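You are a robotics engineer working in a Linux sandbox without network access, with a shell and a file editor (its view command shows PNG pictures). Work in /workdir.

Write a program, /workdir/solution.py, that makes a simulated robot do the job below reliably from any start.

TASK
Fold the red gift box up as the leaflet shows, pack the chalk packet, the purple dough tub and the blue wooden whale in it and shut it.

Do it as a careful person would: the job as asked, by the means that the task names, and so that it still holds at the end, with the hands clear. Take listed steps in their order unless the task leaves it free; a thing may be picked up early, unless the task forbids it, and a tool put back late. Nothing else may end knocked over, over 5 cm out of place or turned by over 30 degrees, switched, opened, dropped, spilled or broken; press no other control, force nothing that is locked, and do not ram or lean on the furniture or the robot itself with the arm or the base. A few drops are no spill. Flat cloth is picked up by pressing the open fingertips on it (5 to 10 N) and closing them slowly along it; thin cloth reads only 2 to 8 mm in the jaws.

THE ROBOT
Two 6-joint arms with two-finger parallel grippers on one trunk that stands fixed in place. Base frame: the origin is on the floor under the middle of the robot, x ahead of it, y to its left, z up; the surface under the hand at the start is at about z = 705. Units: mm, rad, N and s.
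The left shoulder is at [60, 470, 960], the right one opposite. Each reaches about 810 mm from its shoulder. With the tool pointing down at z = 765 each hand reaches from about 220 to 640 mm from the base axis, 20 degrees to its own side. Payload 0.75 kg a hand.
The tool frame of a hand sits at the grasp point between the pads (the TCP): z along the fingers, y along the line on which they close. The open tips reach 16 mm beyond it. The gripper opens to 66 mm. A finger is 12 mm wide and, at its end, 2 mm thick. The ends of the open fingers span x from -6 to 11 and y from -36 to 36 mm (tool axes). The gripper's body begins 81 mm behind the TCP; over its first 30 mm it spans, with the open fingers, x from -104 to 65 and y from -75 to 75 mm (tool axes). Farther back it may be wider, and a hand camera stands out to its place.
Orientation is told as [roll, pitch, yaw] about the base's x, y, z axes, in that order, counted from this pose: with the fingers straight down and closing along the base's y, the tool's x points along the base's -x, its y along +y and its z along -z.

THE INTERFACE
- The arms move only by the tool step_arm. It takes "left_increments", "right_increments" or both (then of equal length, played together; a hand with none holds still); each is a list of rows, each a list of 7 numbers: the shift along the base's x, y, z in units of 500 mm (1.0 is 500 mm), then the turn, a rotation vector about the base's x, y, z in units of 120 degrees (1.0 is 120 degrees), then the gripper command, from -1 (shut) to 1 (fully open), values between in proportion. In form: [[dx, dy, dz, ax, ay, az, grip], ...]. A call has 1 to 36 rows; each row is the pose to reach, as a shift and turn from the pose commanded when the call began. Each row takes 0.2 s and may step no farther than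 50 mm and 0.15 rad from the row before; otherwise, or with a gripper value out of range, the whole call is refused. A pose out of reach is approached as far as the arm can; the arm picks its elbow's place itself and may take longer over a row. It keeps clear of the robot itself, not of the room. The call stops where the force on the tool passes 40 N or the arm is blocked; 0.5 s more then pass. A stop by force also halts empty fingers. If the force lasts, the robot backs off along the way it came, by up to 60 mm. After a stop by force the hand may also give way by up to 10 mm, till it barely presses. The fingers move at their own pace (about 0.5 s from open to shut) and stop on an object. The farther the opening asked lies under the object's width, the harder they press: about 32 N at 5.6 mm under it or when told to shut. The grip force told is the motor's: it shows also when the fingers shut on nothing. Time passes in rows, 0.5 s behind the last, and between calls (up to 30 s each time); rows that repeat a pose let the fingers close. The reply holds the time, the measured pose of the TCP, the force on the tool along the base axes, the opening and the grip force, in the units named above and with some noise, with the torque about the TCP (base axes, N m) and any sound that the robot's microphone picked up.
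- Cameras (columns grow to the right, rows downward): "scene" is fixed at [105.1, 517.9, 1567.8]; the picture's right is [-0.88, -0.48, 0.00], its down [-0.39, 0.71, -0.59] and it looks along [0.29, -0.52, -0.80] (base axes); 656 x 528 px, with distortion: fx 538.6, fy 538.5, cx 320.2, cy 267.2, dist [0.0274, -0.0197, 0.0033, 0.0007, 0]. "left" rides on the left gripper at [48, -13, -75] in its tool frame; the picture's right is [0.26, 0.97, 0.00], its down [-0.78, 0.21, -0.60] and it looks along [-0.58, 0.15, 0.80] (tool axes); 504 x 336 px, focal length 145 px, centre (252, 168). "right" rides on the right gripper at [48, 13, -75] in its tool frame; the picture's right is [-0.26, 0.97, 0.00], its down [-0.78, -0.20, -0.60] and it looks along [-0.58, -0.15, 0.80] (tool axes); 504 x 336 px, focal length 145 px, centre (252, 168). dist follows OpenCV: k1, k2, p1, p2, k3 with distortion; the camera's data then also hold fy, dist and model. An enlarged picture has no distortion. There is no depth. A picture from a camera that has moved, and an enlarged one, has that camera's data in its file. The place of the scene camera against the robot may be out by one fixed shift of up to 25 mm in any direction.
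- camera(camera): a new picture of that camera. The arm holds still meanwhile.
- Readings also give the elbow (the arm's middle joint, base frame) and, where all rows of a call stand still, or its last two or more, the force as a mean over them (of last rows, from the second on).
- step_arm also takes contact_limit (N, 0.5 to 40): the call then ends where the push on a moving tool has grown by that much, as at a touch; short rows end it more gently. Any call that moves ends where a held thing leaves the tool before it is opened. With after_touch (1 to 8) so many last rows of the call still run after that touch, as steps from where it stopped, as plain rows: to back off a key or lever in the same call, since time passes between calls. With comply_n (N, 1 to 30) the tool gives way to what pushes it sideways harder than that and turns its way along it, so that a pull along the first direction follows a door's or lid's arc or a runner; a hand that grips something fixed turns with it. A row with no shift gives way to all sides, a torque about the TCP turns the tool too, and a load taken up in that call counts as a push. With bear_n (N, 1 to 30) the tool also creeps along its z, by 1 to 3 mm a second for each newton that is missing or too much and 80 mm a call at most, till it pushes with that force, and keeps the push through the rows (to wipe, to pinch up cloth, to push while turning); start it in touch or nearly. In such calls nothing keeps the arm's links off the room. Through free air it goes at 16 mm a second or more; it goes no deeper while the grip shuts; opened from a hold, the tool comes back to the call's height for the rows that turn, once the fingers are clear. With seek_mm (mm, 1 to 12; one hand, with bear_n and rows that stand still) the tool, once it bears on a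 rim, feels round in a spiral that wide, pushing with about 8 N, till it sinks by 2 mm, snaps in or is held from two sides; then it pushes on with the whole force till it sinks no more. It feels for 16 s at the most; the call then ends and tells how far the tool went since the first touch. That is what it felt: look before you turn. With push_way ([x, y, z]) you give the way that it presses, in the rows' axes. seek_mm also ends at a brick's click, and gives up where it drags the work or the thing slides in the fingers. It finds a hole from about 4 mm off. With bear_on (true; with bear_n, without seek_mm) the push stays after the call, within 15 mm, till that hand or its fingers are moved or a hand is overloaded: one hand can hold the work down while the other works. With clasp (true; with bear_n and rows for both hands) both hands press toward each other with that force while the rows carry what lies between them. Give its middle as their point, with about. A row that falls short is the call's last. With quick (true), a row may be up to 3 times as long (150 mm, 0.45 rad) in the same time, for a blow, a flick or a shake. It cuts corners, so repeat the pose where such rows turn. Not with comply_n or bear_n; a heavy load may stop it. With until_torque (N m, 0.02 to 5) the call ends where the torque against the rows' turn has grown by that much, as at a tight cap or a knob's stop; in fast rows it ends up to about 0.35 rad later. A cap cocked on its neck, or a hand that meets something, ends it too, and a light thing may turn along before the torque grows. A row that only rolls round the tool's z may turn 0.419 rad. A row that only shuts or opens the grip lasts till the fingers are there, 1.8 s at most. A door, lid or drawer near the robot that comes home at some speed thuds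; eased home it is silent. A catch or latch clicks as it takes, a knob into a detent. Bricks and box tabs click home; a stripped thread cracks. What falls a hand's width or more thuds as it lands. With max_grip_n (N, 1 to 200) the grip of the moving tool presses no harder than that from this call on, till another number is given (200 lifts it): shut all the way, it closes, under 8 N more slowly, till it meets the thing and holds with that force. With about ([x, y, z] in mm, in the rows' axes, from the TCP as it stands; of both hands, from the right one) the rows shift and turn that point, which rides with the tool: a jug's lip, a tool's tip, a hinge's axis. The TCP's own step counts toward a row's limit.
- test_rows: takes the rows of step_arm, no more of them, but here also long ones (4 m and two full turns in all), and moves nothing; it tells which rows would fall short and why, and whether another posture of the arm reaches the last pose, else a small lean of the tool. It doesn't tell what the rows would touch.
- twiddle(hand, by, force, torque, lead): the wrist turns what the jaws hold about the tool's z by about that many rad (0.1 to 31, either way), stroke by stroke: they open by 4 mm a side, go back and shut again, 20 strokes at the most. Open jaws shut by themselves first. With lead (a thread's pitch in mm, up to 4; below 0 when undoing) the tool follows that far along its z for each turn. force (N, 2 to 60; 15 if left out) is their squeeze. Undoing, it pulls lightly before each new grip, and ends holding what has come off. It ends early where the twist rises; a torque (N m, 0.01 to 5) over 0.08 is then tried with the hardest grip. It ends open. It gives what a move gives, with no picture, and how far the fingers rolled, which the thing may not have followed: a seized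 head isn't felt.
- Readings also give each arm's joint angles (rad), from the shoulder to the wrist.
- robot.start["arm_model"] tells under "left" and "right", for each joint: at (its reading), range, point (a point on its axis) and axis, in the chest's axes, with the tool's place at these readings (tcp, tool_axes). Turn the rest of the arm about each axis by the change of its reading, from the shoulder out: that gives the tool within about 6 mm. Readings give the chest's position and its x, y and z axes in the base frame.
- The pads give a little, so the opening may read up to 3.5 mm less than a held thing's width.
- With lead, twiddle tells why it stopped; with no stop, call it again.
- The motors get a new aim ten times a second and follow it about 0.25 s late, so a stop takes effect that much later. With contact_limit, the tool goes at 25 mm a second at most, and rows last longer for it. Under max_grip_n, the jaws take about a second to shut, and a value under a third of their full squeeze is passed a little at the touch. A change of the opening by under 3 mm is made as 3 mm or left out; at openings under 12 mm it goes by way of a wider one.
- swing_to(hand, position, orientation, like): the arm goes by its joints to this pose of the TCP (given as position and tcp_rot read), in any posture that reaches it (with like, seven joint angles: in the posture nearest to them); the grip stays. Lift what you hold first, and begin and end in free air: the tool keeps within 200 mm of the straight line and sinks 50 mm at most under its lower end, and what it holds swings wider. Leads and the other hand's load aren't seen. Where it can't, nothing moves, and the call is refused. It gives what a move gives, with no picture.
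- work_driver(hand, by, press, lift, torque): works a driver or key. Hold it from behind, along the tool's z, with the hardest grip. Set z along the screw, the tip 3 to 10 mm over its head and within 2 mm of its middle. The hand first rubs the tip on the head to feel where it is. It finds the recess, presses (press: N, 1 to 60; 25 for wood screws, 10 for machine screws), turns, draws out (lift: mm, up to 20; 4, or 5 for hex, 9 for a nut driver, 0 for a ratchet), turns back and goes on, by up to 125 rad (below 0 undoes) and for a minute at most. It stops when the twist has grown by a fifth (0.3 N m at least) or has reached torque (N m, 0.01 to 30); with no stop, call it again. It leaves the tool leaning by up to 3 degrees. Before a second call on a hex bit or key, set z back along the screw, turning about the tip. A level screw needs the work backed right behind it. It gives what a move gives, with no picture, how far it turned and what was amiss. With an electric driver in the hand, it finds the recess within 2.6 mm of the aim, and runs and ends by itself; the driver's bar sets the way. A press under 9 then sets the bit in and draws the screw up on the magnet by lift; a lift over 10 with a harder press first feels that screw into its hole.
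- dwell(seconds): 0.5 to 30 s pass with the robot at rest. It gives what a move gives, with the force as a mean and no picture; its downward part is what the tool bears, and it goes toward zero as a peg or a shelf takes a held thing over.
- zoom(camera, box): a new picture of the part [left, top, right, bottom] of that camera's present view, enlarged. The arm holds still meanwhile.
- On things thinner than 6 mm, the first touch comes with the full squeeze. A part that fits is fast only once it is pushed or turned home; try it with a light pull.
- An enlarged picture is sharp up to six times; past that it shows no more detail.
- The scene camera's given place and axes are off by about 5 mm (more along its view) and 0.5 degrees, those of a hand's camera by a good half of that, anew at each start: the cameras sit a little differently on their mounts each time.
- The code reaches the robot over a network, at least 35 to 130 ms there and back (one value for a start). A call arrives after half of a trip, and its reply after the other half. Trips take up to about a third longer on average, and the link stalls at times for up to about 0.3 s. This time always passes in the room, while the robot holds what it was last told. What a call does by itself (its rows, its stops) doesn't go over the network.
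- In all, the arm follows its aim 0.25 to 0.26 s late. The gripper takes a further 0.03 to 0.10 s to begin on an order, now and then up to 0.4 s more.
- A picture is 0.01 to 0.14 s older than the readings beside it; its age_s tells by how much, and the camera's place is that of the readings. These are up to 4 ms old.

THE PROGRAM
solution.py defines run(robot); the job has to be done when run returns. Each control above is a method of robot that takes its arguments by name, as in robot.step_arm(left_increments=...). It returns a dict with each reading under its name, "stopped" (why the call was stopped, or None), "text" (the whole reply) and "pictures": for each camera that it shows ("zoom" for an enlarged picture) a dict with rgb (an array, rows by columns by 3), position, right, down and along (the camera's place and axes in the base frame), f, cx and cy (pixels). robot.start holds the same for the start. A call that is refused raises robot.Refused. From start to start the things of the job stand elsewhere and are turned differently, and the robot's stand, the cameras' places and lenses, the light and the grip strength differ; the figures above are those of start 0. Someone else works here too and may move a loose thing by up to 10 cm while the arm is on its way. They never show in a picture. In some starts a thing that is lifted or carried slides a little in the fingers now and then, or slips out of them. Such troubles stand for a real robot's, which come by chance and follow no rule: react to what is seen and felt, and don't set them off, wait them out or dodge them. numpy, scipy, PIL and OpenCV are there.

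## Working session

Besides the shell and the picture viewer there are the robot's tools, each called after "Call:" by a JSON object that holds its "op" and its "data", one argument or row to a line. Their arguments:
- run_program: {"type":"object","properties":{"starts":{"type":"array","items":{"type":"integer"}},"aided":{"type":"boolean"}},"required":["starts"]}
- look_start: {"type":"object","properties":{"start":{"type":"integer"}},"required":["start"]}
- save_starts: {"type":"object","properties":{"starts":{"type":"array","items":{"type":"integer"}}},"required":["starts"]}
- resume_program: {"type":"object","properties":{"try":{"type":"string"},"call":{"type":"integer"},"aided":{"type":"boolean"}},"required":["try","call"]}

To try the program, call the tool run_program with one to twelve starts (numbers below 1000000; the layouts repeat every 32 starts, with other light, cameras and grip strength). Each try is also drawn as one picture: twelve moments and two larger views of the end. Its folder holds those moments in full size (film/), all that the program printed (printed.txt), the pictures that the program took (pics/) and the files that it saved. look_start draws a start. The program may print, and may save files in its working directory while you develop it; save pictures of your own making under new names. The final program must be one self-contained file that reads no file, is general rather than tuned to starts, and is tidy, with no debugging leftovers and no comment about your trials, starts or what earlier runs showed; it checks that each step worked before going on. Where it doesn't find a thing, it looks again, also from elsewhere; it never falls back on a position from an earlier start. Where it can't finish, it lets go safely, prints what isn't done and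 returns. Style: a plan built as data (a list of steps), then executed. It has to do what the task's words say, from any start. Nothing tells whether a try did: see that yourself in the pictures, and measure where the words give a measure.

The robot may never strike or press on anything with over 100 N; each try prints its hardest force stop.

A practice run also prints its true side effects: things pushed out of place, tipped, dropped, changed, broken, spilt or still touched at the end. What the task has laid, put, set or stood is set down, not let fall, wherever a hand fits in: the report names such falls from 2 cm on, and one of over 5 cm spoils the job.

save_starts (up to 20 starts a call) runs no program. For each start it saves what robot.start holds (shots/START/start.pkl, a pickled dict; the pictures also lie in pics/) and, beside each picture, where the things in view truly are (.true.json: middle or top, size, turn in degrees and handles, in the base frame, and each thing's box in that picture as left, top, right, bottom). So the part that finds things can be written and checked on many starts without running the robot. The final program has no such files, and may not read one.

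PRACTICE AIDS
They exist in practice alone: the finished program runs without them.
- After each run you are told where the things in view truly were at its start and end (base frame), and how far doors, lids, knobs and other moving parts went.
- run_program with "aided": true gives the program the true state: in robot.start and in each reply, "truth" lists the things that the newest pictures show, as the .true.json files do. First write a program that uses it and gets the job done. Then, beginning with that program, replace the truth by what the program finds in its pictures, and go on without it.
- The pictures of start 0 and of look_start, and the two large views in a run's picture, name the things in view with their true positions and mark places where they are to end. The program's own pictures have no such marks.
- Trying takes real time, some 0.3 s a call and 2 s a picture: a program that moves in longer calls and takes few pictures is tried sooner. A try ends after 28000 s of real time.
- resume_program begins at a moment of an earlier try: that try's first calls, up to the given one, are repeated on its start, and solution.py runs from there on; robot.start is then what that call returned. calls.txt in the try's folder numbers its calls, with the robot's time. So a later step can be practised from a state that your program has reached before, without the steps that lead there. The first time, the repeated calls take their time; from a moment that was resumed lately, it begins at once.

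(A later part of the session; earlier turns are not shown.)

View /workdir/v/m.png

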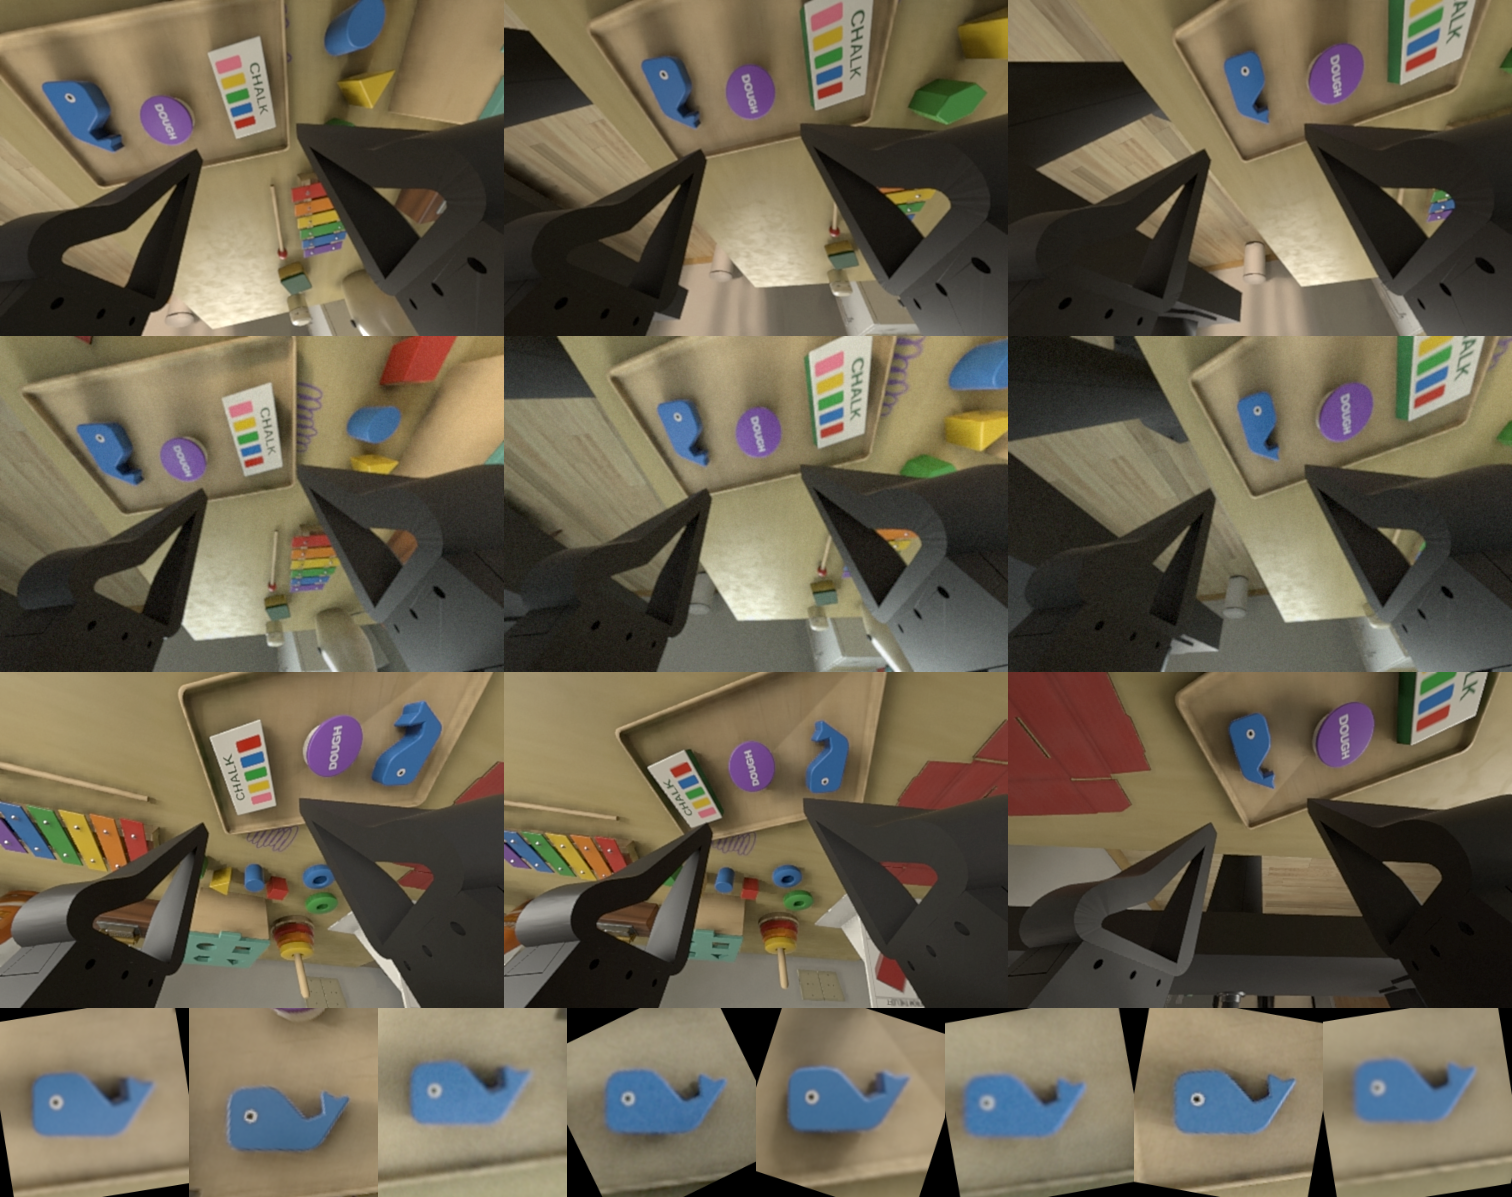

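```bash
cd /workdir && wc -l src/* dev.py e9.py e10.py r.py && cat src/a_base.py src/b_arm.py
```

```text
   94 src/a_base.py
  283 src/b_arm.py
  123 src/c_box.py
  223 src/d_see.py
   68 src/f_fold.py
   62 src/g_eyes.py
   52 dev.py
  153 e9.py
   35 e10.py
   26 r.py
 1119 total
import math
import re
from itertools import takewhile

import numpy as np
import cv2
from scipy.ndimage import map_coordinates
from scipy.optimize import least_squares
from scipy.spatial.transform import Rotation

X, Y, Z = np.eye(3)
DOWN = np.diag([-1.0, 1.0, -1.0])   # tool axes with the fingers straight down
TIP = 16.0                          # fingertips beyond the TCP
OPEN = 66.0                         # widest jaw
TABLE = 705.0                       # height of the table top


class Failed(Exception):
    """A step could not be done."""


# ---------------------------------------------------------------- geometry

def unit(v):
    v = np.asarray(v, float)
    return v / np.linalg.norm(v)


def rot(axis, angle):
    x, y, z = axis
    k = np.array([[0, -z, y], [z, 0, -x], [-y, x, 0]])
    return np.eye(3) + math.sin(angle) * k + (1 - math.cos(angle)) * k @ k


def turn(axis, degrees):
    return rot(axis, math.radians(degrees))


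def exp_rot(v):
    angle = np.linalg.norm(v)
    return np.eye(3) if angle < 1e-12 else rot(np.asarray(v) / angle, angle)


def log_rot(r):
    return Rotation.from_matrix(r).as_rotvec()


def sind(a):
    return np.sin(np.radians(a))


def cosd(a):
    return np.cos(np.radians(a))


def heading(v):
    return math.degrees(math.atan2(v[1], v[0]))


def toward(degrees):
    return np.array([cosd(degrees), sind(degrees), 0.0])


def wrap(degrees):
    return (degrees + 180) % 360 - 180


def tool(yaw, lean_to=0.0, lean=0.0):
    """Tool axes: turned by yaw, with the wrist leaning toward the heading lean_to."""
    return turn((-sind(lean_to), cosd(lean_to), 0), lean) @ turn(Z, yaw) @ DOWN


def leaned(pose, pivot, change):
    """The pose turned about a point."""
    return (pivot + change @ (pose[0] - pivot), change @ pose[1], *pose[2:])


def raised(pose, by):
    return (pose[0] + by * Z, *pose[1:])


def project(cam, points):
    d = np.asarray(points, float) - cam['position']
    depth = np.maximum(d @ cam['along'], 1.0)
    x, y = d @ cam['right'] / depth, d @ cam['down'] / depth
    if 'dist' in cam:
        k1, k2, p1, p2, k3 = cam['dist']
        r2 = np.minimum(x * x + y * y, 2)
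        g = 1 + k1 * r2 + k2 * r2 ** 2 + k3 * r2 ** 3
        x, y = (x * g + 2 * p1 * x * y + p2 * (r2 + 2 * x * x),
                y * g + p1 * (r2 + 2 * y * y) + 2 * p2 * x * y)
    return np.stack([cam['cx'] + cam['f'] * x, cam['cy'] + cam.get('fy', cam['f']) * y], -1)


# ---------------------------------------------------------------- the arms

class Arm:
    """Kinematics and friction of one arm. Its angles are: swivel, shoulder, elbow, roll, pitch, roll."""

    # Lag of each joint behind its aim (rad): constant, per load, per side, per side and load.
    FRICTION = np.array([[0, 0, 4, 0], [0, 0, 8, 5], [0, 0, 6, 5], [0, 0, 3, 0], [0, 0, 4, 0], [0, 0, 5, 0]]) / 1000
    FRICTION_SPREAD = np.array([2, 12, 3, 4]) / 1000
    STIFFNESS = np.array([350, 350, 400, 140, 140, 100])     # N m per rad

    def __init__(self, start, name):
        model = start['arm_model'][name]
        shoulder, elbow, wrist = (np.array(model['point'][j]) for j in (1, 3, 5))
        self.shoulder = shoulder + np.round(start['chest position'], -1)
        self.upper, self.fore = np.linalg.norm(elbow - shoulder), np.linalg.norm(wrist - elbow)
        self.hand = np.linalg.norm(model['tcp'] - wrist)
        self.crank = model['at'][3] - math.acos(unit(elbow - shoulder) @ unit(wrist - elbow))
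        self.sense = np.sign(model['axis'][0][2])
        self.limits = np.delete(model['range'], 2, 0) + np.array([0, 1, -1, 0, 0, 0])[:, None] * self.crank
        self.offsets = np.zeros(6)      # true joint angles less the read ones
        self.mount = np.zeros(6)        # shift and turn of the hand camera on its mount
        self.side = np.zeros(6)         # the way each joint last slid, -1 to 1
        self.friction = self.FRICTION.copy()
        self.lags = []

    def chain(self, q):
        """TCP, tool axes, and a point and the axis of every joint."""
        r, p, points, axes = np.eye(3), self.shoulder, [], []
        for axis, angle, length in zip((Z, Y, Y, Z, Y, Z), q, (0, self.upper, self.fore, 0, self.hand, 0)):
            points.append(p)
            axes.append(r @ axis)
            r = r @ rot(axis, angle)
            p = p + length * r[:, 2]
        return p, r, np.array(points), np.array(axes)

    def forward(self, q):
        return self.chain(q)[:2]

    def inverse(self, p, r, near=None):
        d = p - self.hand * r[:, 2] - self.shoulder
        bend = math.acos(np.clip((d @ d - self.upper ** 2 - self.fore ** 2) / (2 * self.upper * self.fore), -1, 1))
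        tilt = math.atan2(math.hypot(d[0], d[1]), d[2]) - math.atan2(self.fore * math.sin(bend),
                                                                     self.upper + self.fore * math.cos(bend))
        swivel = math.atan2(d[1], d[0])
        m = (rot(Z, swivel) @ rot(Y, tilt + bend)).T @ r
        q = np.array([swivel, tilt, bend, math.atan2(m[1, 2], m[0, 2]), math.acos(np.clip(m[2, 2], -1, 1)),
                      math.atan2(m[2, 1], -m[2, 0])])
        if near is not None:
            q += 2 * np.pi * np.round((near - q) / (2 * np.pi))
        return q

    def margins(self, p, r):
        """How far (rad) paths, which run along the last axis, keep from the joint limits and from singular postures."""
        d = p - self.hand * r[..., 2] - self.shoulder
        out = np.hypot(d[..., 0], d[..., 1])
        stretch = (np.sum(d * d, -1) - self.upper ** 2 - self.fore ** 2) / (2 * self.upper * self.fore)
        bend = np.arccos(np.clip(stretch, -1, 1))
        tilt = np.arctan2(out, d[..., 2]) - np.arctan2(self.fore * np.sin(bend), self.upper + self.fore * np.cos(bend))
        swivel = np.arctan2(d[..., 1], d[..., 0])
        angles = np.stack([swivel, tilt + bend], -1)
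        m = Rotation.from_euler('ZY', angles.reshape(-1, 2)).inv().as_matrix().reshape(r.shape) @ r
        q = np.stack([swivel, tilt, bend, np.unwrap(np.arctan2(m[..., 1, 2], m[..., 0, 2])),
                      np.arccos(np.clip(m[..., 2, 2], -1, 1)), np.unwrap(np.arctan2(m[..., 2, 1], -m[..., 2, 0]))], -1)
        q -= self.offsets
        return np.min([(q - self.limits[:, 0]).min(-1), (self.limits[:, 1] - q).min(-1), 2 * (q[..., 4] - 0.1),
                       q[..., 2] - 0.2 - np.maximum(stretch - 1, 0), (out - 130) / 300], 0).min(-1)

    def margin(self, poses):
        return float(self.margins(np.array([pose[0] for pose in poses]), np.array([pose[1] for pose in poses])))

    def robot_angles(self, q):
        s = self.sense
        return [float(v) for v in (s * q[0], q[1] - self.crank, 0, q[2] + self.crank, s * q[3], q[4], s * q[5])]

    def friction_terms(self, q, side):
        p, r, points, axes = self.chain(q)
        masses = [((points[1] + points[2]) / 2, 1), ((points[2] + points[4]) / 2, 3),
                  (p - 120 * r[:, 2] - 10 * r[:, 0], 5)]
        load = 0.0012 * sum(np.sum(axes * np.cross(c - points, -Z), 1) * (np.arange(6) <= last) for c, last in masses)
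        return np.stack([np.ones(6), load, side, side * np.abs(load)], 1)

    def lag(self, q, side):
        return np.sum(self.friction_terms(q, side) * self.friction, 1)

    def give(self, q, force):
        """How far the joints give when the fingertips exert this force."""
        p, r, points, axes = self.chain(q)
        return np.cross(axes, p + TIP * r[:, 2] - points) @ force / 1000 / self.STIFFNESS

    def learn(self, q, side, lag, slid):
        """Refit the friction to the lags seen after free moves, the latest counting most."""
        self.lags = self.lags[-59:] + [(self.friction_terms(q, side), lag, slid)]
        terms, lags, used = (np.array(v) for v in zip(*self.lags))
        weights = used * 0.93 ** np.arange(len(lags))[::-1, None] / 0.0015 ** 2
        for j in range(6):
            f, w = terms[:, j], weights[:, j]
            self.friction[j] = self.FRICTION[j] + np.linalg.solve(
                f.T @ (f * w[:, None]) + np.diag(self.FRICTION_SPREAD ** -2),
                f.T @ (w * (lags[:, j] - f @ self.FRICTION[j])))

    def camera(self, picture, offsets=None, mount=None, angles=None):
        """The picture with its camera where it truly was, or where it is at other joint angles."""
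        offsets = self.offsets if offsets is None else offsets
        mount = self.mount if mount is None else mount
        p, r = self.forward(picture['angles'])
        true_p, true_r = self.forward((picture['angles'] if angles is None else angles) + offsets)
        m = true_r @ exp_rot(mount[3:]) @ r.T
        return dict(picture, position=true_p + true_r @ (r.T @ (picture['position'] - p) + mount[:3]),
                    **{k: m @ picture[k] for k in ('right', 'down', 'along')})


class Hand:
    """Moves one hand through poses (TCP, tool axes, jaw gap) given as they truly are."""

    def __init__(self, session, name):
        self.session, self.name = session, name
        self.arm = Arm(session.last, name)
        self.aim = self.read()          # the pose that the robot has been told
        self.exact = False              # whether that is known rather than reckoned
        self.goal = (*self.read(), self.gap)
        self.lens = dict(session.last['pictures'][name], angles=self.angles())

    def reading(self, key):
        return self.session.last[f'{self.name}_{key}']

    @property
    def gap(self):
        return self.reading('finger_gap')

    @property
    def squeeze(self):
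        return self.reading('gripper_force')

    def read(self):
        return np.array(self.reading('position')), Rotation.from_euler('xyz', self.reading('tcp_rot')).as_matrix() @ DOWN

    def angles(self):
        near = np.delete(self.reading('joint angles'), 2) * [self.arm.sense, 1, 1, self.arm.sense, 1, self.arm.sense]
        return self.arm.inverse(*self.read(), near)

    def pose(self):
        return self.arm.forward(self.angles() + self.arm.offsets)

    def picture(self, of=None):
        """A picture from this hand, enlarged round some points if they are given."""
        self.session.call('dwell', seconds=0.5)
        if of is None:
            shot = self.session.call('camera', camera=self.name)['pictures'][self.name]
        else:
            size = np.array(self.lens['rgb'].shape[1::-1])
            pixels = np.clip(project(self.arm.camera(self.lens, angles=self.angles()), of), 0, size)
            half = size * np.clip((np.ptp(pixels, axis=0) / size).max(), 1 / 6, 0.98) / 2
            middle = np.clip((pixels.min(0) + pixels.max(0)) / 2, half, size - half)
            frame = np.r_[middle - half, middle + half].round().astype(int).tolist()
            shot = self.session.call('zoom', camera=self.name, box=frame)['pictures']['zoom']
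        return dict(shot, angles=self.angles(), gap=self.gap, red=redness(shot['rgb']))

    def swing(self, p, r):
        """Go by the joints through free air. This also makes the aim known exactly."""
        q = self.arm.inverse(p, r) - self.arm.offsets
        before = self.angles()
        self.aim, self.exact = self.arm.forward(q), True
        self.session.call('swing_to', hand=self.name, position=self.aim[0].tolist(), like=self.arm.robot_angles(q),
                          orientation=Rotation.from_matrix(self.aim[1] @ DOWN).as_euler('xyz').tolist())
        self.arm.side = np.clip(self.arm.side + (self.angles() - before) / 0.001, -1, 1)
        self.goal = (*self.pose(), self.goal[2])

    def path(self, waypoints, step=30.0, swivel=0.09):
        """Poses along straight lines through the waypoints; None keeps that part of the pose."""
        (p, r, g), poses = self.goal, []
        for waypoint in waypoints:
            p2, r2, g2 = (old if new is None else new for old, new in zip((p, r, g), (*waypoint, None, None)))
            v = log_rot(r2 @ r.T)
            n = max(1, math.ceil(np.linalg.norm(p2 - p) / step), math.ceil(np.linalg.norm(v) / swivel))
            poses += [(p + (p2 - p) * t, exp_rot(v * t) @ r, g + (g2 - g) * t) for t in np.arange(1, n + 1) / n]
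            p, r, g = np.asarray(p2, float), r2, g2
        return poses

    def rows(self, poses, pushes):
        """For each pose, joint aims that lead it by the joints' lag and give, in steps that the robot takes."""
        arm, rows = self.arm, []
        q, side, told = self.angles() + arm.offsets, arm.side, arm.inverse(*self.aim, self.angles())
        for index, (pose, push) in enumerate(zip(poses, pushes)):
            new = arm.inverse(*pose[:2], q)
            side = np.clip(side + (new - q) / 0.001, -1, 1)
            aim = new - arm.offsets + arm.lag(new, side) + arm.give(new, -push * Z)
            (p, r), (p2, r2) = arm.forward(told), arm.forward(aim)
            n = math.ceil(max(1, np.linalg.norm(p2 - p) / 45, np.linalg.norm(log_rot(r2 @ r.T)) / 0.135,
                              np.abs(aim - told).max() / 0.2))
            rows += [dict(index=index, goal=pose, angles=told + (aim - told) * k / n, side=side,
                          slid=np.abs(new - q) > 0.004) for k in range(1, n + 1)]
            q, told = new, aim
        return rows

    def increment(self, row):
        (p0, r0), (p, r) = self.aim, self.arm.forward(row['angles'])
        return [*((p - p0) / 500).tolist(), *(log_rot(r @ r0.T) / math.radians(120)).tolist(),
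                float(np.clip(2 * row['goal'][2] / OPEN - 1, -1, 1))]

    def arrive(self, row):
        self.aim, self.goal, self.arm.side = self.arm.forward(row['angles']), row['goal'], row['side']

    def halt(self, before, gap, why):
        """Take note of where a stop has left the hand."""
        self.arm.side = np.clip(self.arm.side + (self.angles() - before) / 0.001, -1, 1)
        self.goal, self.exact = (*self.pose(), gap), False
        self.aim = self.arm.forward(self.angles() + self.arm.lag(self.angles(), self.arm.side) * ('measured one' not in why))

    def play(self, poses, push=0.0, free=False, carrying=False, **options):
        """Run through the poses, pressing down with push (N). Returns why the robot stopped early, or None."""
        pushes = np.broadcast_to(push, len(poses))
        rows = self.rows(poses, pushes)
        while rows:
            increments = list(takewhile(lambda v: np.linalg.norm(v[3:6]) < 1, map(self.increment, rows[:36])))
            last, before = rows[len(increments) - 1], self.angles()
            stopped = self.session.call('step_arm', **{f'{self.name}_increments': increments}, **options)['stopped']
            if stopped:
                at = re.search(r'row (\d+)', stopped)
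                last = rows[min(int(at[1]), len(increments)) - 1] if at else last
                self.halt(before, last['goal'][2], stopped)
                if carrying or 'left the tool' not in stopped:
                    return stopped
                rest = last['index'] + 1        # card that slides out of the jaws is no reason to stop
                return self.play(poses[rest:], pushes[rest:], **options)
            self.arrive(last)
            rows = rows[len(increments):]
            self.exact &= 'bear_n' not in options
            if free and self.exact:
                self.arm.learn(self.angles(), last['side'], last['angles'] - self.angles(), last['slid'])
        return None

    def move(self, *waypoints, step=30.0, swivel=0.09, **options):
        return self.play(self.path(waypoints, step, swivel), **options)

    def fly(self, *waypoints, within=None):
        """Move through free air, easing in; with a tolerance, trim what error is left."""
        poses = [self.goal] + self.path(waypoints)
        (p, r, _), (p2, r2, g) = poses[-2:]
        v = log_rot(r2 @ r.T)
        stopped = self.play(poses[1:-1] + [(p + (p2 - p) * t, exp_rot(v * t) @ r, g) for t in (0.6, 0.85, 1)], free=True)
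        for _ in range(2):
            if stopped or within is None or np.linalg.norm(self.pose()[0] - p2) < within:
                break
            self.aim = self.arm.forward(self.angles() + self.arm.lag(self.angles(), self.arm.side))
            self.exact = False
            stopped = self.play([self.goal] * 2)
        return stopped

    def touch(self, depth, force=5):
        """Sink slowly by up to depth. True if the hand met something."""
        return self.move((self.goal[0] - depth * Z,), step=0.7, contact_limit=force) is not None


def play_together(tracks):
    """Run both hands through their poses, which lie close together, in step. Returns why they stopped early, or None."""
    session = next(iter(tracks)).session
    rows = {hand: hand.rows(poses, np.zeros(len(poses))) for hand, poses in tracks.items()}
    count = max(map(len, rows.values()))
    for first in range(0, count, 36):
        part = {hand: (own + own[-1:] * count)[first:min(count, first + 36)] for hand, own in rows.items()}
        before = {hand: hand.angles() for hand in tracks}
        stopped = session.call('step_arm', **{f'{hand.name}_increments': [hand.increment(row) for row in own]
                                              for hand, own in part.items()})['stopped']
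        for hand, own in part.items():
            hand.halt(before[hand], own[-1]['goal'][2], stopped) if stopped else hand.arrive(own[-1])
        if stopped:
            return stopped
    return None


class Session:
    """The robot with its latest readings."""

    def __init__(self, robot):
        self.robot, self.last = robot, robot.start

    def call(self, name, **arguments):
        reply = getattr(self.robot, name)(**arguments)
        if 'left_position' in reply:
            self.last = reply
        return reply
```

```bash
cd /workdir && cat src/c_box.py src/d_see.py
```

```text
# ---------------------------------------------------------------- the box

CARD = 3.0      # thickness


def box_panels():
    """name: (parent, a point of its crease, direction away from the crease, outline), on the flat blank.

    The origin is the middle of the floor and y points toward the lid."""
    def both(half):
        return half + [(-x, y) for x, y in half[::-1]]

    panels = {
        'floor': (None, (0, 0), (1, 0), both([(91.5, -76.6), (91.5, 76.6)])),
        'front wall': ('floor', (0, -76.6), (0, -1), both([(93.5, -127.7), (93.5, -76.6)])),
        'wall top': ('front wall', (0, -127.7), (0, -1), both([(89, -134.5), (89, -127.7)])),
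        'inner wall': ('wall top', (0, -134.5), (0, -1),
                       both([(33, -185), (35, -188), (65, -188), (67, -185), (86, -185), (89, -134.5)])),
        'back wall': ('floor', (0, 76.6), (0, 1), both([(93.5, 76.6), (93.5, 127.6)])),
        'lid': ('back wall', (0, 127.6), (0, 1), both([(87.2, 127.6), (87.2, 270.7)])),
        'lid flap': ('lid', (0, 270.7), (0, 1), both([(82, 270.7), (70.5, 314)])),
    }
    for side, s in (('right', 1), ('left', -1)):
        def placed(outline, t=1):
            return [(s * x, t * y) for x, y in outline][::s * t]

        panels[f'{side} side'] = ('floor', (91.5 * s, 0), (s, 0),
                                  placed([(91.5, -73.2), (143, -73.2), (143, 73.2), (91.5, 73.2)]))
        for end, t in (('front', -1), ('back', 1)):
            panels[f'{side} {end} ear'] = (f'{side} side', (118 * s, 73.2 * t), (0, t),
                                           placed([(95, 73.2), (141, 73.2), (141, 113.5), (131, 133), (95, 133)], t))
        panels[f'{side} lid wing'] = ('lid', (87.2 * s, 212), (s, 0),
                                      placed([(87.2, 135), (100, 142), (112, 153), (130, 182), (130, 248), (87.2, 264)]))
    return {name: (parent, np.array([*at, CARD / 2]), np.array([*out, 0.0]), np.array(outline, float))
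            for name, (parent, at, out, outline) in panels.items()}


PANELS = box_panels()
HULLS = {name: cv2.convexHull(panel[3].astype('f4'))[:, 0].astype(float) for name, panel in PANELS.items()}


def offspring(name):
    """A panel and all that hang on it."""
    return [name] + [n for child, panel in PANELS.items() if panel[0] == name for n in offspring(child)]


def panel_length(name):
    _, at, out, outline = PANELS[name]
    return np.sort((outline - at[:2]) @ out[:2])[-1 - 4 * (name == 'inner wall')]


class Box:
    """Where the box stands and how far each crease is bent (degrees)."""

    def __init__(self, origin, axes, bends=None):
        self.origin, self.axes = np.array(origin, float), axes
        self.bends = dict.fromkeys(PANELS, 0.0) | (bends or {})

    def frames(self):
        """For each panel, the turn and shift that take it from the flat blank to the room."""
        frames = {None: (self.axes, self.origin)}
        for name, (parent, at, out, _) in PANELS.items():
            r, t = frames[parent]
            bend = turn((out[1], -out[0], 0), self.bends[name])
            frames[name] = (r @ bend, t + r @ (at - bend @ at))
        return frames

    @property
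    def yaw(self):
        return heading(self.axes[:, 0])

    def placed(self, x, y, yaw):
        return Box((x, y, TABLE), turn(Z, yaw), self.bends)

    def bent(self, bends):
        return Box(self.origin, self.axes, self.bends | bends)

    def corners(self, names=PANELS):
        """The corners of each of these panels."""
        frames = self.frames()
        return [np.c_[HULLS[name], np.full(len(HULLS[name]), CARD / 2)] @ frames[name][0].T + frames[name][1]
                for name in names]

    def distance(self, points):
        """How far the points are from the nearest card."""
        nearest = np.inf
        for name, (r, t) in list(self.frames().items())[1:]:
            flat, hull = (points - t) @ r, HULLS[name]
            beside = np.linalg.norm(flat[..., :2] - np.clip(flat[..., :2], hull.min(0), hull.max(0)), axis=-1)
            nearest = np.minimum(nearest, np.hypot(beside, flat[..., 2] - CARD / 2))
        return nearest

    def at(self, x, y, z=0.0):
        return self.origin + self.axes @ (x, y, z)

    def section(self, name, flip=1, along=0.0):
        """The plane across a crease whose parent panel lies flat."""
        _, at, out, _ = PANELS[name]
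        return Section(self.at(*at[:2]) + along * self.axes @ np.cross(Z, out), self.axes @ out, self.axes[:, 2], flip)


class Section:
    """A plane across a crease: e points outward from the crease, h up from the table.

    The jaws close in this plane; roll lifts the outer finger above the inner one."""

    def __init__(self, origin, out, up, flip):
        self.origin, self.out, self.up, self.flip = origin, out, up, flip

    def point(self, e, h):
        return self.origin + e * self.out + h * self.up

    def pose(self, e, h, roll, gap, finger=-1):
        """The pose with the tip of the inner finger (-1), the outer one (1) or their middle (0) at (e, h)."""
        across = self.out * cosd(roll) + self.up * sind(roll)
        z = self.out * sind(roll) - self.up * cosd(roll)
        y = across * self.flip
        return self.point(e, h) - finger * across * gap / 2 - TIP * z, np.stack([np.cross(y, z), y, z], 1), gap

    def local(self, p):
        return np.array([(p - self.origin) @ self.out, (p - self.origin) @ self.up])


# ---------------------------------------------------------------- seeing the fingers and the box

def profiles(image, centres, normals, reach):
    """The image sampled every quarter pixel along a short line through each centre."""
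    steps = np.arange(-reach, reach + 0.01, 0.25)
    q = centres[:, None] + normals[:, None] * steps[:, None] - 0.5
    return steps, map_coordinates(image, [q[..., 1], q[..., 0]], order=1, cval=np.nan)


def step_place(values, first, width):
    """Where, in samples from first, a profile makes its step within the given width."""
    part = np.take_along_axis(values, np.clip(first[:, None] + np.arange(width + 1), 0, values.shape[1] - 1), 1)
    share = (part[:, -1:] - part) / (part[:, -1:] - part[:, :1] + 1e-6)
    return np.clip(share, -0.2, 1.2).sum(1) - 0.5


def image_normals(cam, points, tangents, outward):
    p = project(cam, points)
    t = project(cam, points + tangents) - p
    n = np.c_[t[:, 1], -t[:, 0]] / (np.linalg.norm(t, axis=1)[:, None] + 1e-9)
    return p, n * np.sign(np.sum(n * (project(cam, points + outward) - p), 1))[:, None]


# Outline edges of an open finger (tool axes, y from its pad): from, to, outward, points.
FINGER_EDGES = [((-4.1, 0.7, 8), (-19.9, 4.9, -37), (-1, 0, 0), 14),
                ((8.7, 3.8, 13), (14.4, 14.9, -14), (0, 1, 0), 14),
                ((0, 0, 15.9), (5, 0, 15.9), (0, 0, 1), 5)]


def find_mount(arm, pictures):
    """How the hand camera sits on its mount, from where it sees its own open fingers in all these pictures."""
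    spread = np.r_[2.5, 2.5, 2.5, np.radians([0.25] * 3)]
    grey = np.mean([picture['rgb'].max(2) for picture in pictures], 0) + 10
    tcp, r = arm.forward(pictures[0]['angles'])
    edges = [(np.linspace(a, b, n) + Y * pictures[0]['gap'] / 2, np.tile(unit(np.subtract(b, a)), (n, 1)),
              np.tile(out, (n, 1))) for a, b, out, n in FINGER_EDGES]
    points, tangents, outward = (np.vstack([v * (1, s, 1) for v in part for s in (1, -1)]) @ r.T for part in zip(*edges))
    points, x = points + tcp, np.zeros(6)

    def camera(x):
        return arm.camera(pictures[0], np.zeros(6), x * spread)

    for reach in (12, 8, 6, 4, 3, 3):
        p, n = image_normals(camera(x), points, tangents, outward)
        steps, v = profiles(grey, p, n, reach + 1)
        rise = np.nan_to_num(np.log(v[:, 8:] / v[:, :-8]))
        k = rise.argmax(1)
        found = p + n * np.clip(np.nan_to_num(steps[k] + (step_place(v, k - 3, 14) - 3) / 4), -reach, reach)[:, None]
        n = n * (rise.max(1) > 0.15)[:, None]
        x = least_squares(lambda x: np.r_[np.sum((project(camera(x), points) - found) * n, 1), 0.4 * x], x,
                          loss='cauchy', f_scale=max(0.4, reach / 6), max_nfev=8).x
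    return x * spread


def outline_samples():
    """For each panel: points along its outline, their tangents and outward normals, and whether the card is cut there."""
    samples = {}
    for name, (_, _, _, outline) in PANELS.items():
        rows = []
        for a, b in zip(outline, np.roll(outline, -1, 0)):
            length, t = np.linalg.norm(b - a), unit(b - a)
            if length > 20:
                rows += [[*(a + s * t), 0, *t, 0, t[1], -t[0], 0] for s in np.linspace(3, length - 3, int(length / 4))]
        points, tangents, normals = np.array(rows).reshape(-1, 3, 3).transpose(1, 0, 2)
        creases = [(at, out) for other, (parent, at, out, _) in PANELS.items() if name in (other, parent) and parent]
        cut = np.min([np.abs((points - at) @ out) for at, out in creases], 0) > 1
        samples[name] = points, tangents, normals, cut
    return samples


SAMPLES = outline_samples()


def first_card(frames, eye, points):
    """How far along each ray from the eye the card is first met (1 is at the point), or infinity."""
    nearest = np.full(len(points), np.inf)
    for name, hull in HULLS.items():
        r, t = frames[name]
        start, ray = (eye - t) @ r, (points - eye) @ r
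        far = (CARD / 2 - start[2]) / (ray[:, 2] + 1e-9)
        offset = (start[:2] + far[:, None] * ray[:, :2])[:, None] - hull
        edge = np.roll(hull, -1, 0) - hull
        inside = (edge[:, 0] * offset[..., 1] - edge[:, 1] * offset[..., 0] >= 0).all(1)
        nearest = np.where(inside & (far > 0), np.minimum(nearest, far), nearest)
    return nearest


def visible_edges(box, cam, names=PANELS):
    """Edges of the box that show: its outline against the surroundings, and brown cut edges in front of red card.

    Gives their places, panels, pixels and outward normals there, and which of them are such brown bands."""
    frames, eye, parts = box.frames(), cam['position'], []
    for name in names:
        (flat, tangents, normals, cut), (r, t) = SAMPLES[name], frames[name]
        view = (eye - t) @ r - flat
        facing = np.sum(view * normals, 1) / np.linalg.norm(view, axis=1)
        upper = ((facing > 0) != (view[:, 2] > CARD / 2))[:, None]
        parts.append(((flat + CARD * upper * Z) @ r.T + t, (flat + CARD / 2 * Z) @ r.T + t, tangents @ r.T,
                      (normals + (2 * upper - 1) * Z) @ r.T, cut & (facing > 0.5), np.full(len(flat), name)))
    points, middles, tangents, outward, band, panel = (np.concatenate(v) for v in zip(*parts))
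    aside = np.cross(points - eye, tangents)
    aside *= (np.sign(np.sum(aside * outward, 1)) / (np.linalg.norm(aside, axis=1) + 1e-9))[:, None]
    depth = (points - eye) @ cam['along']
    pixel = aside * (depth / cam['f'])[:, None]
    near, far = (first_card(frames, eye, points + k * pixel) for k in (1, 4))
    band &= np.isfinite(near + far) & (first_card(frames, eye, middles) > 0.985)
    points = np.where(band[:, None], middles, points)
    p, n = image_normals(cam, points, tangents, aside)
    keep = (depth > 25) & (p > 4).all(1) & (p < np.array(cam['rgb'].shape[1::-1]) - 4).all(1)
    keep &= band | np.isinf(near) & np.isinf(far)
    return points[keep], panel[keep], p[keep], n[keep], band[keep]


def redness(rgb):
    r, g, b = (rgb[..., c].astype('f4') for c in range(3))
    return (r - np.maximum(g, b)) / (r + g + 12)


def card_edges(cam, p, n, band, reach):
    """Along each normal, how far off red card gives way to something lighter, or a band crosses it; else nan."""
    steps, green = profiles(cam['rgb'][..., 1].astype('f4') + 6, p, n, min(40, math.ceil(reach.max())) + 5)
    red = profiles(cam['red'], p, n, steps[-1])[1]
    inner = np.fmax(red[:, :-40], red[:, 12:-28])
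    rise = np.log(green[:, 24:-16] / green[:, 16:-24]) * (inner > 0.22) * (red[:, 30:-10] < 0.5 * inner)
    flank = np.fmin(red[:, 5:-35], red[:, 35:-5])
    dip = 2.5 * (flank - (red[:, 16:-24] + red[:, 20:-20] + red[:, 24:-16]) / 3) * (flank > 0.18)
    off = steps[20:-20] / reach[:, None]
    strength = np.nan_to_num(np.where(band[:, None], dip, rise)) * (np.abs(off) <= 1)
    k = (strength * (1 - 0.4 * off ** 2)).argmax(1)
    place = np.where(band, steps[k + 20], steps[k + 14] + step_place(green, k + 14, 12) / 4)
    return np.where(strength[np.arange(len(k)), k] > 0.2, place, np.nan)


def fit_box(box, cam, pose_spread, bend_spread):
    """The box that best matches the picture, given how far its pose (mm, degrees) and bends may be off.

    Also gives the covariance of all these, and the share of the edges that was found."""
    loose, spread = list(bend_spread), np.r_[pose_spread, list(bend_spread.values())]
    x, doubt, share = np.zeros(len(spread)), np.eye(len(spread)), 0.0

    def state():
        v = x * spread
        return Box(box.origin + v[:3], exp_rot(np.radians(v[3:6])) @ box.axes,
                   box.bends | {name: box.bends[name] + d for name, d in zip(loose, v[6:])})

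    for slack in (1, 1, 0.7, 0.5, 0.3, 0.15, 0.08, 0.04, 0.02, 0.02):
        now = state()
        frames, (points, panel, p, n, band) = now.frames(), visible_edges(now, cam)
        if len(p) < 20:
            break
        pull = np.stack([np.sum((project(cam, points + 0.1 * axis) - p) * n, 1) * 10 for axis in (X, Y, Z)], 1)
        columns = [pull, np.radians(np.cross(points - now.origin, pull))]
        for name in loose:
            (r, t), (_, at, out, _) = frames[name], PANELS[name]
            columns.append(np.radians(np.cross(points - r @ at - t, pull) @ r @ np.cross(out, Z))
                           * np.isin(panel, offspring(name)))
        slope = np.column_stack(columns) * spread
        reach = 2 + 2.5 * np.sqrt(np.sum((slope @ doubt) * slope, 1) + slack ** 2 * np.sum(slope ** 2, 1))
        off = card_edges(cam, p, n, band, reach)
        seen, change, share = np.isfinite(off), np.zeros(len(x)), np.mean(np.abs(off) < 1.5)
        slope, off, scale = slope[seen], off[seen], np.clip(reach[seen], 0, 40) / 4 + band[seen] / 2
        for _ in range(4):
            weight = 0.25 / (scale ** 2 + (off - slope @ change) ** 2)
            doubt = np.linalg.inv(slope.T @ (slope * weight[:, None]) + np.eye(len(x)))
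            change = doubt @ (slope.T @ (off * weight) - x)
        x += change
    return state(), doubt * np.outer(spread, spread), share


def scan_bend(box, cam, name, spread):
    """The bend of one crease at which most edges of the card beyond it are found."""
    def support(bend):
        _, _, p, n, band = visible_edges(box.bent({name: bend}), cam, offspring(name))
        off = card_edges(cam, p, n, band, np.full(len(p), 4.0)) if len(p) else np.zeros(0)
        return np.nansum(np.exp(-off ** 2 / 8)) - 0.3 * len(p) - ((bend - box.bends[name]) / spread) ** 2

    return max(np.arange(max(-20, box.bends[name] - 3 * spread), min(135, box.bends[name] + 3 * spread), 3), key=support)


def top_view(cam, image, centre, span, step):
    """The picture laid out on the level of centre, with rows along x and columns along y; 0 where it shows nothing."""
    steps = np.arange(-round(span / step), round(span / step) + 1) * step
    points = centre + steps[:, None, None] * X + steps[None, :, None] * Y
    pixels = np.where(((points - cam['position']) @ cam['along'] > 20)[..., None], project(cam, points) - 0.5, -9)
    return cv2.remap(image.astype('f4'), pixels.astype('f4'), None, cv2.INTER_LINEAR)


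def locate(cam, score, solids, centre, reach, yaws, step, rim=0.0):
    """Where, within reach of centre, a thing made of convex solids covers the most score, with little of it in a rim round it.

    Gives its place, its yaw and the mean score under it."""
    eye, best = cam['position'], (-np.inf,)

    def shadows(yaw):
        points = [solid @ turn(Z, yaw).T + centre for solid in solids]
        return [(eye + (p - eye) * ((eye[2] - centre[2]) / (eye[2] - p[:, 2:])) - centre)[:, 1::-1] / step for p in points]

    outlines = [shadows(yaw) for yaw in yaws]
    half, rim = math.ceil(max(np.abs(np.vstack(o)).max() for o in outlines) + rim / step), round(rim / step)
    shifts = round(reach / step)
    view = top_view(cam, score, centre, (half + shifts) * step, step)
    for yaw, polygons in zip(yaws, outlines):
        mask = np.zeros((2 * half + 1,) * 2, 'u1')
        for polygon in polygons:
            cv2.fillConvexPoly(mask, cv2.convexHull(((polygon + half) * 16).round().astype('i4')), 1, shift=4)
        sums = cv2.matchTemplate(view, mask.astype('f4'), cv2.TM_CCORR)
        if rim:
            ring = cv2.dilate(mask, cv2.getStructuringElement(cv2.MORPH_ELLIPSE, (2 * rim + 1,) * 2)) - mask
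            sums -= cv2.matchTemplate(np.maximum(view, 0), ring.astype('f4'), cv2.TM_CCORR)
        at = np.unravel_index(sums.argmax(), sums.shape)
        best = max(best, (sums[at], at, yaw, sums[at] / mask.sum()))
    return centre + step * np.array([best[1][0] - shifts, best[1][1] - shifts, 0]), *best[2:]


def locate_box(box, cam, reach, yaws):
    """The box moved to where the picture is red, and how much of it is red there. Dark parts of the picture don't count."""
    score = np.where(cam['red'] > 0.2, 1.0, -1.0 * (cam['rgb'].max(2) > 0.3 * np.percentile(cam['rgb'].max(2), 90)))
    solids = [corners - TABLE * Z for corners in box.placed(0, 0, 0).corners()]
    place, yaw, _ = locate(cam, score, solids, box.origin, reach, yaws, 4)
    place, yaw, cover = locate(cam, score, solids, place, 20, yaw + np.arange(-4, 5), 2)
    return box.placed(*place[:2], yaw), cover
```

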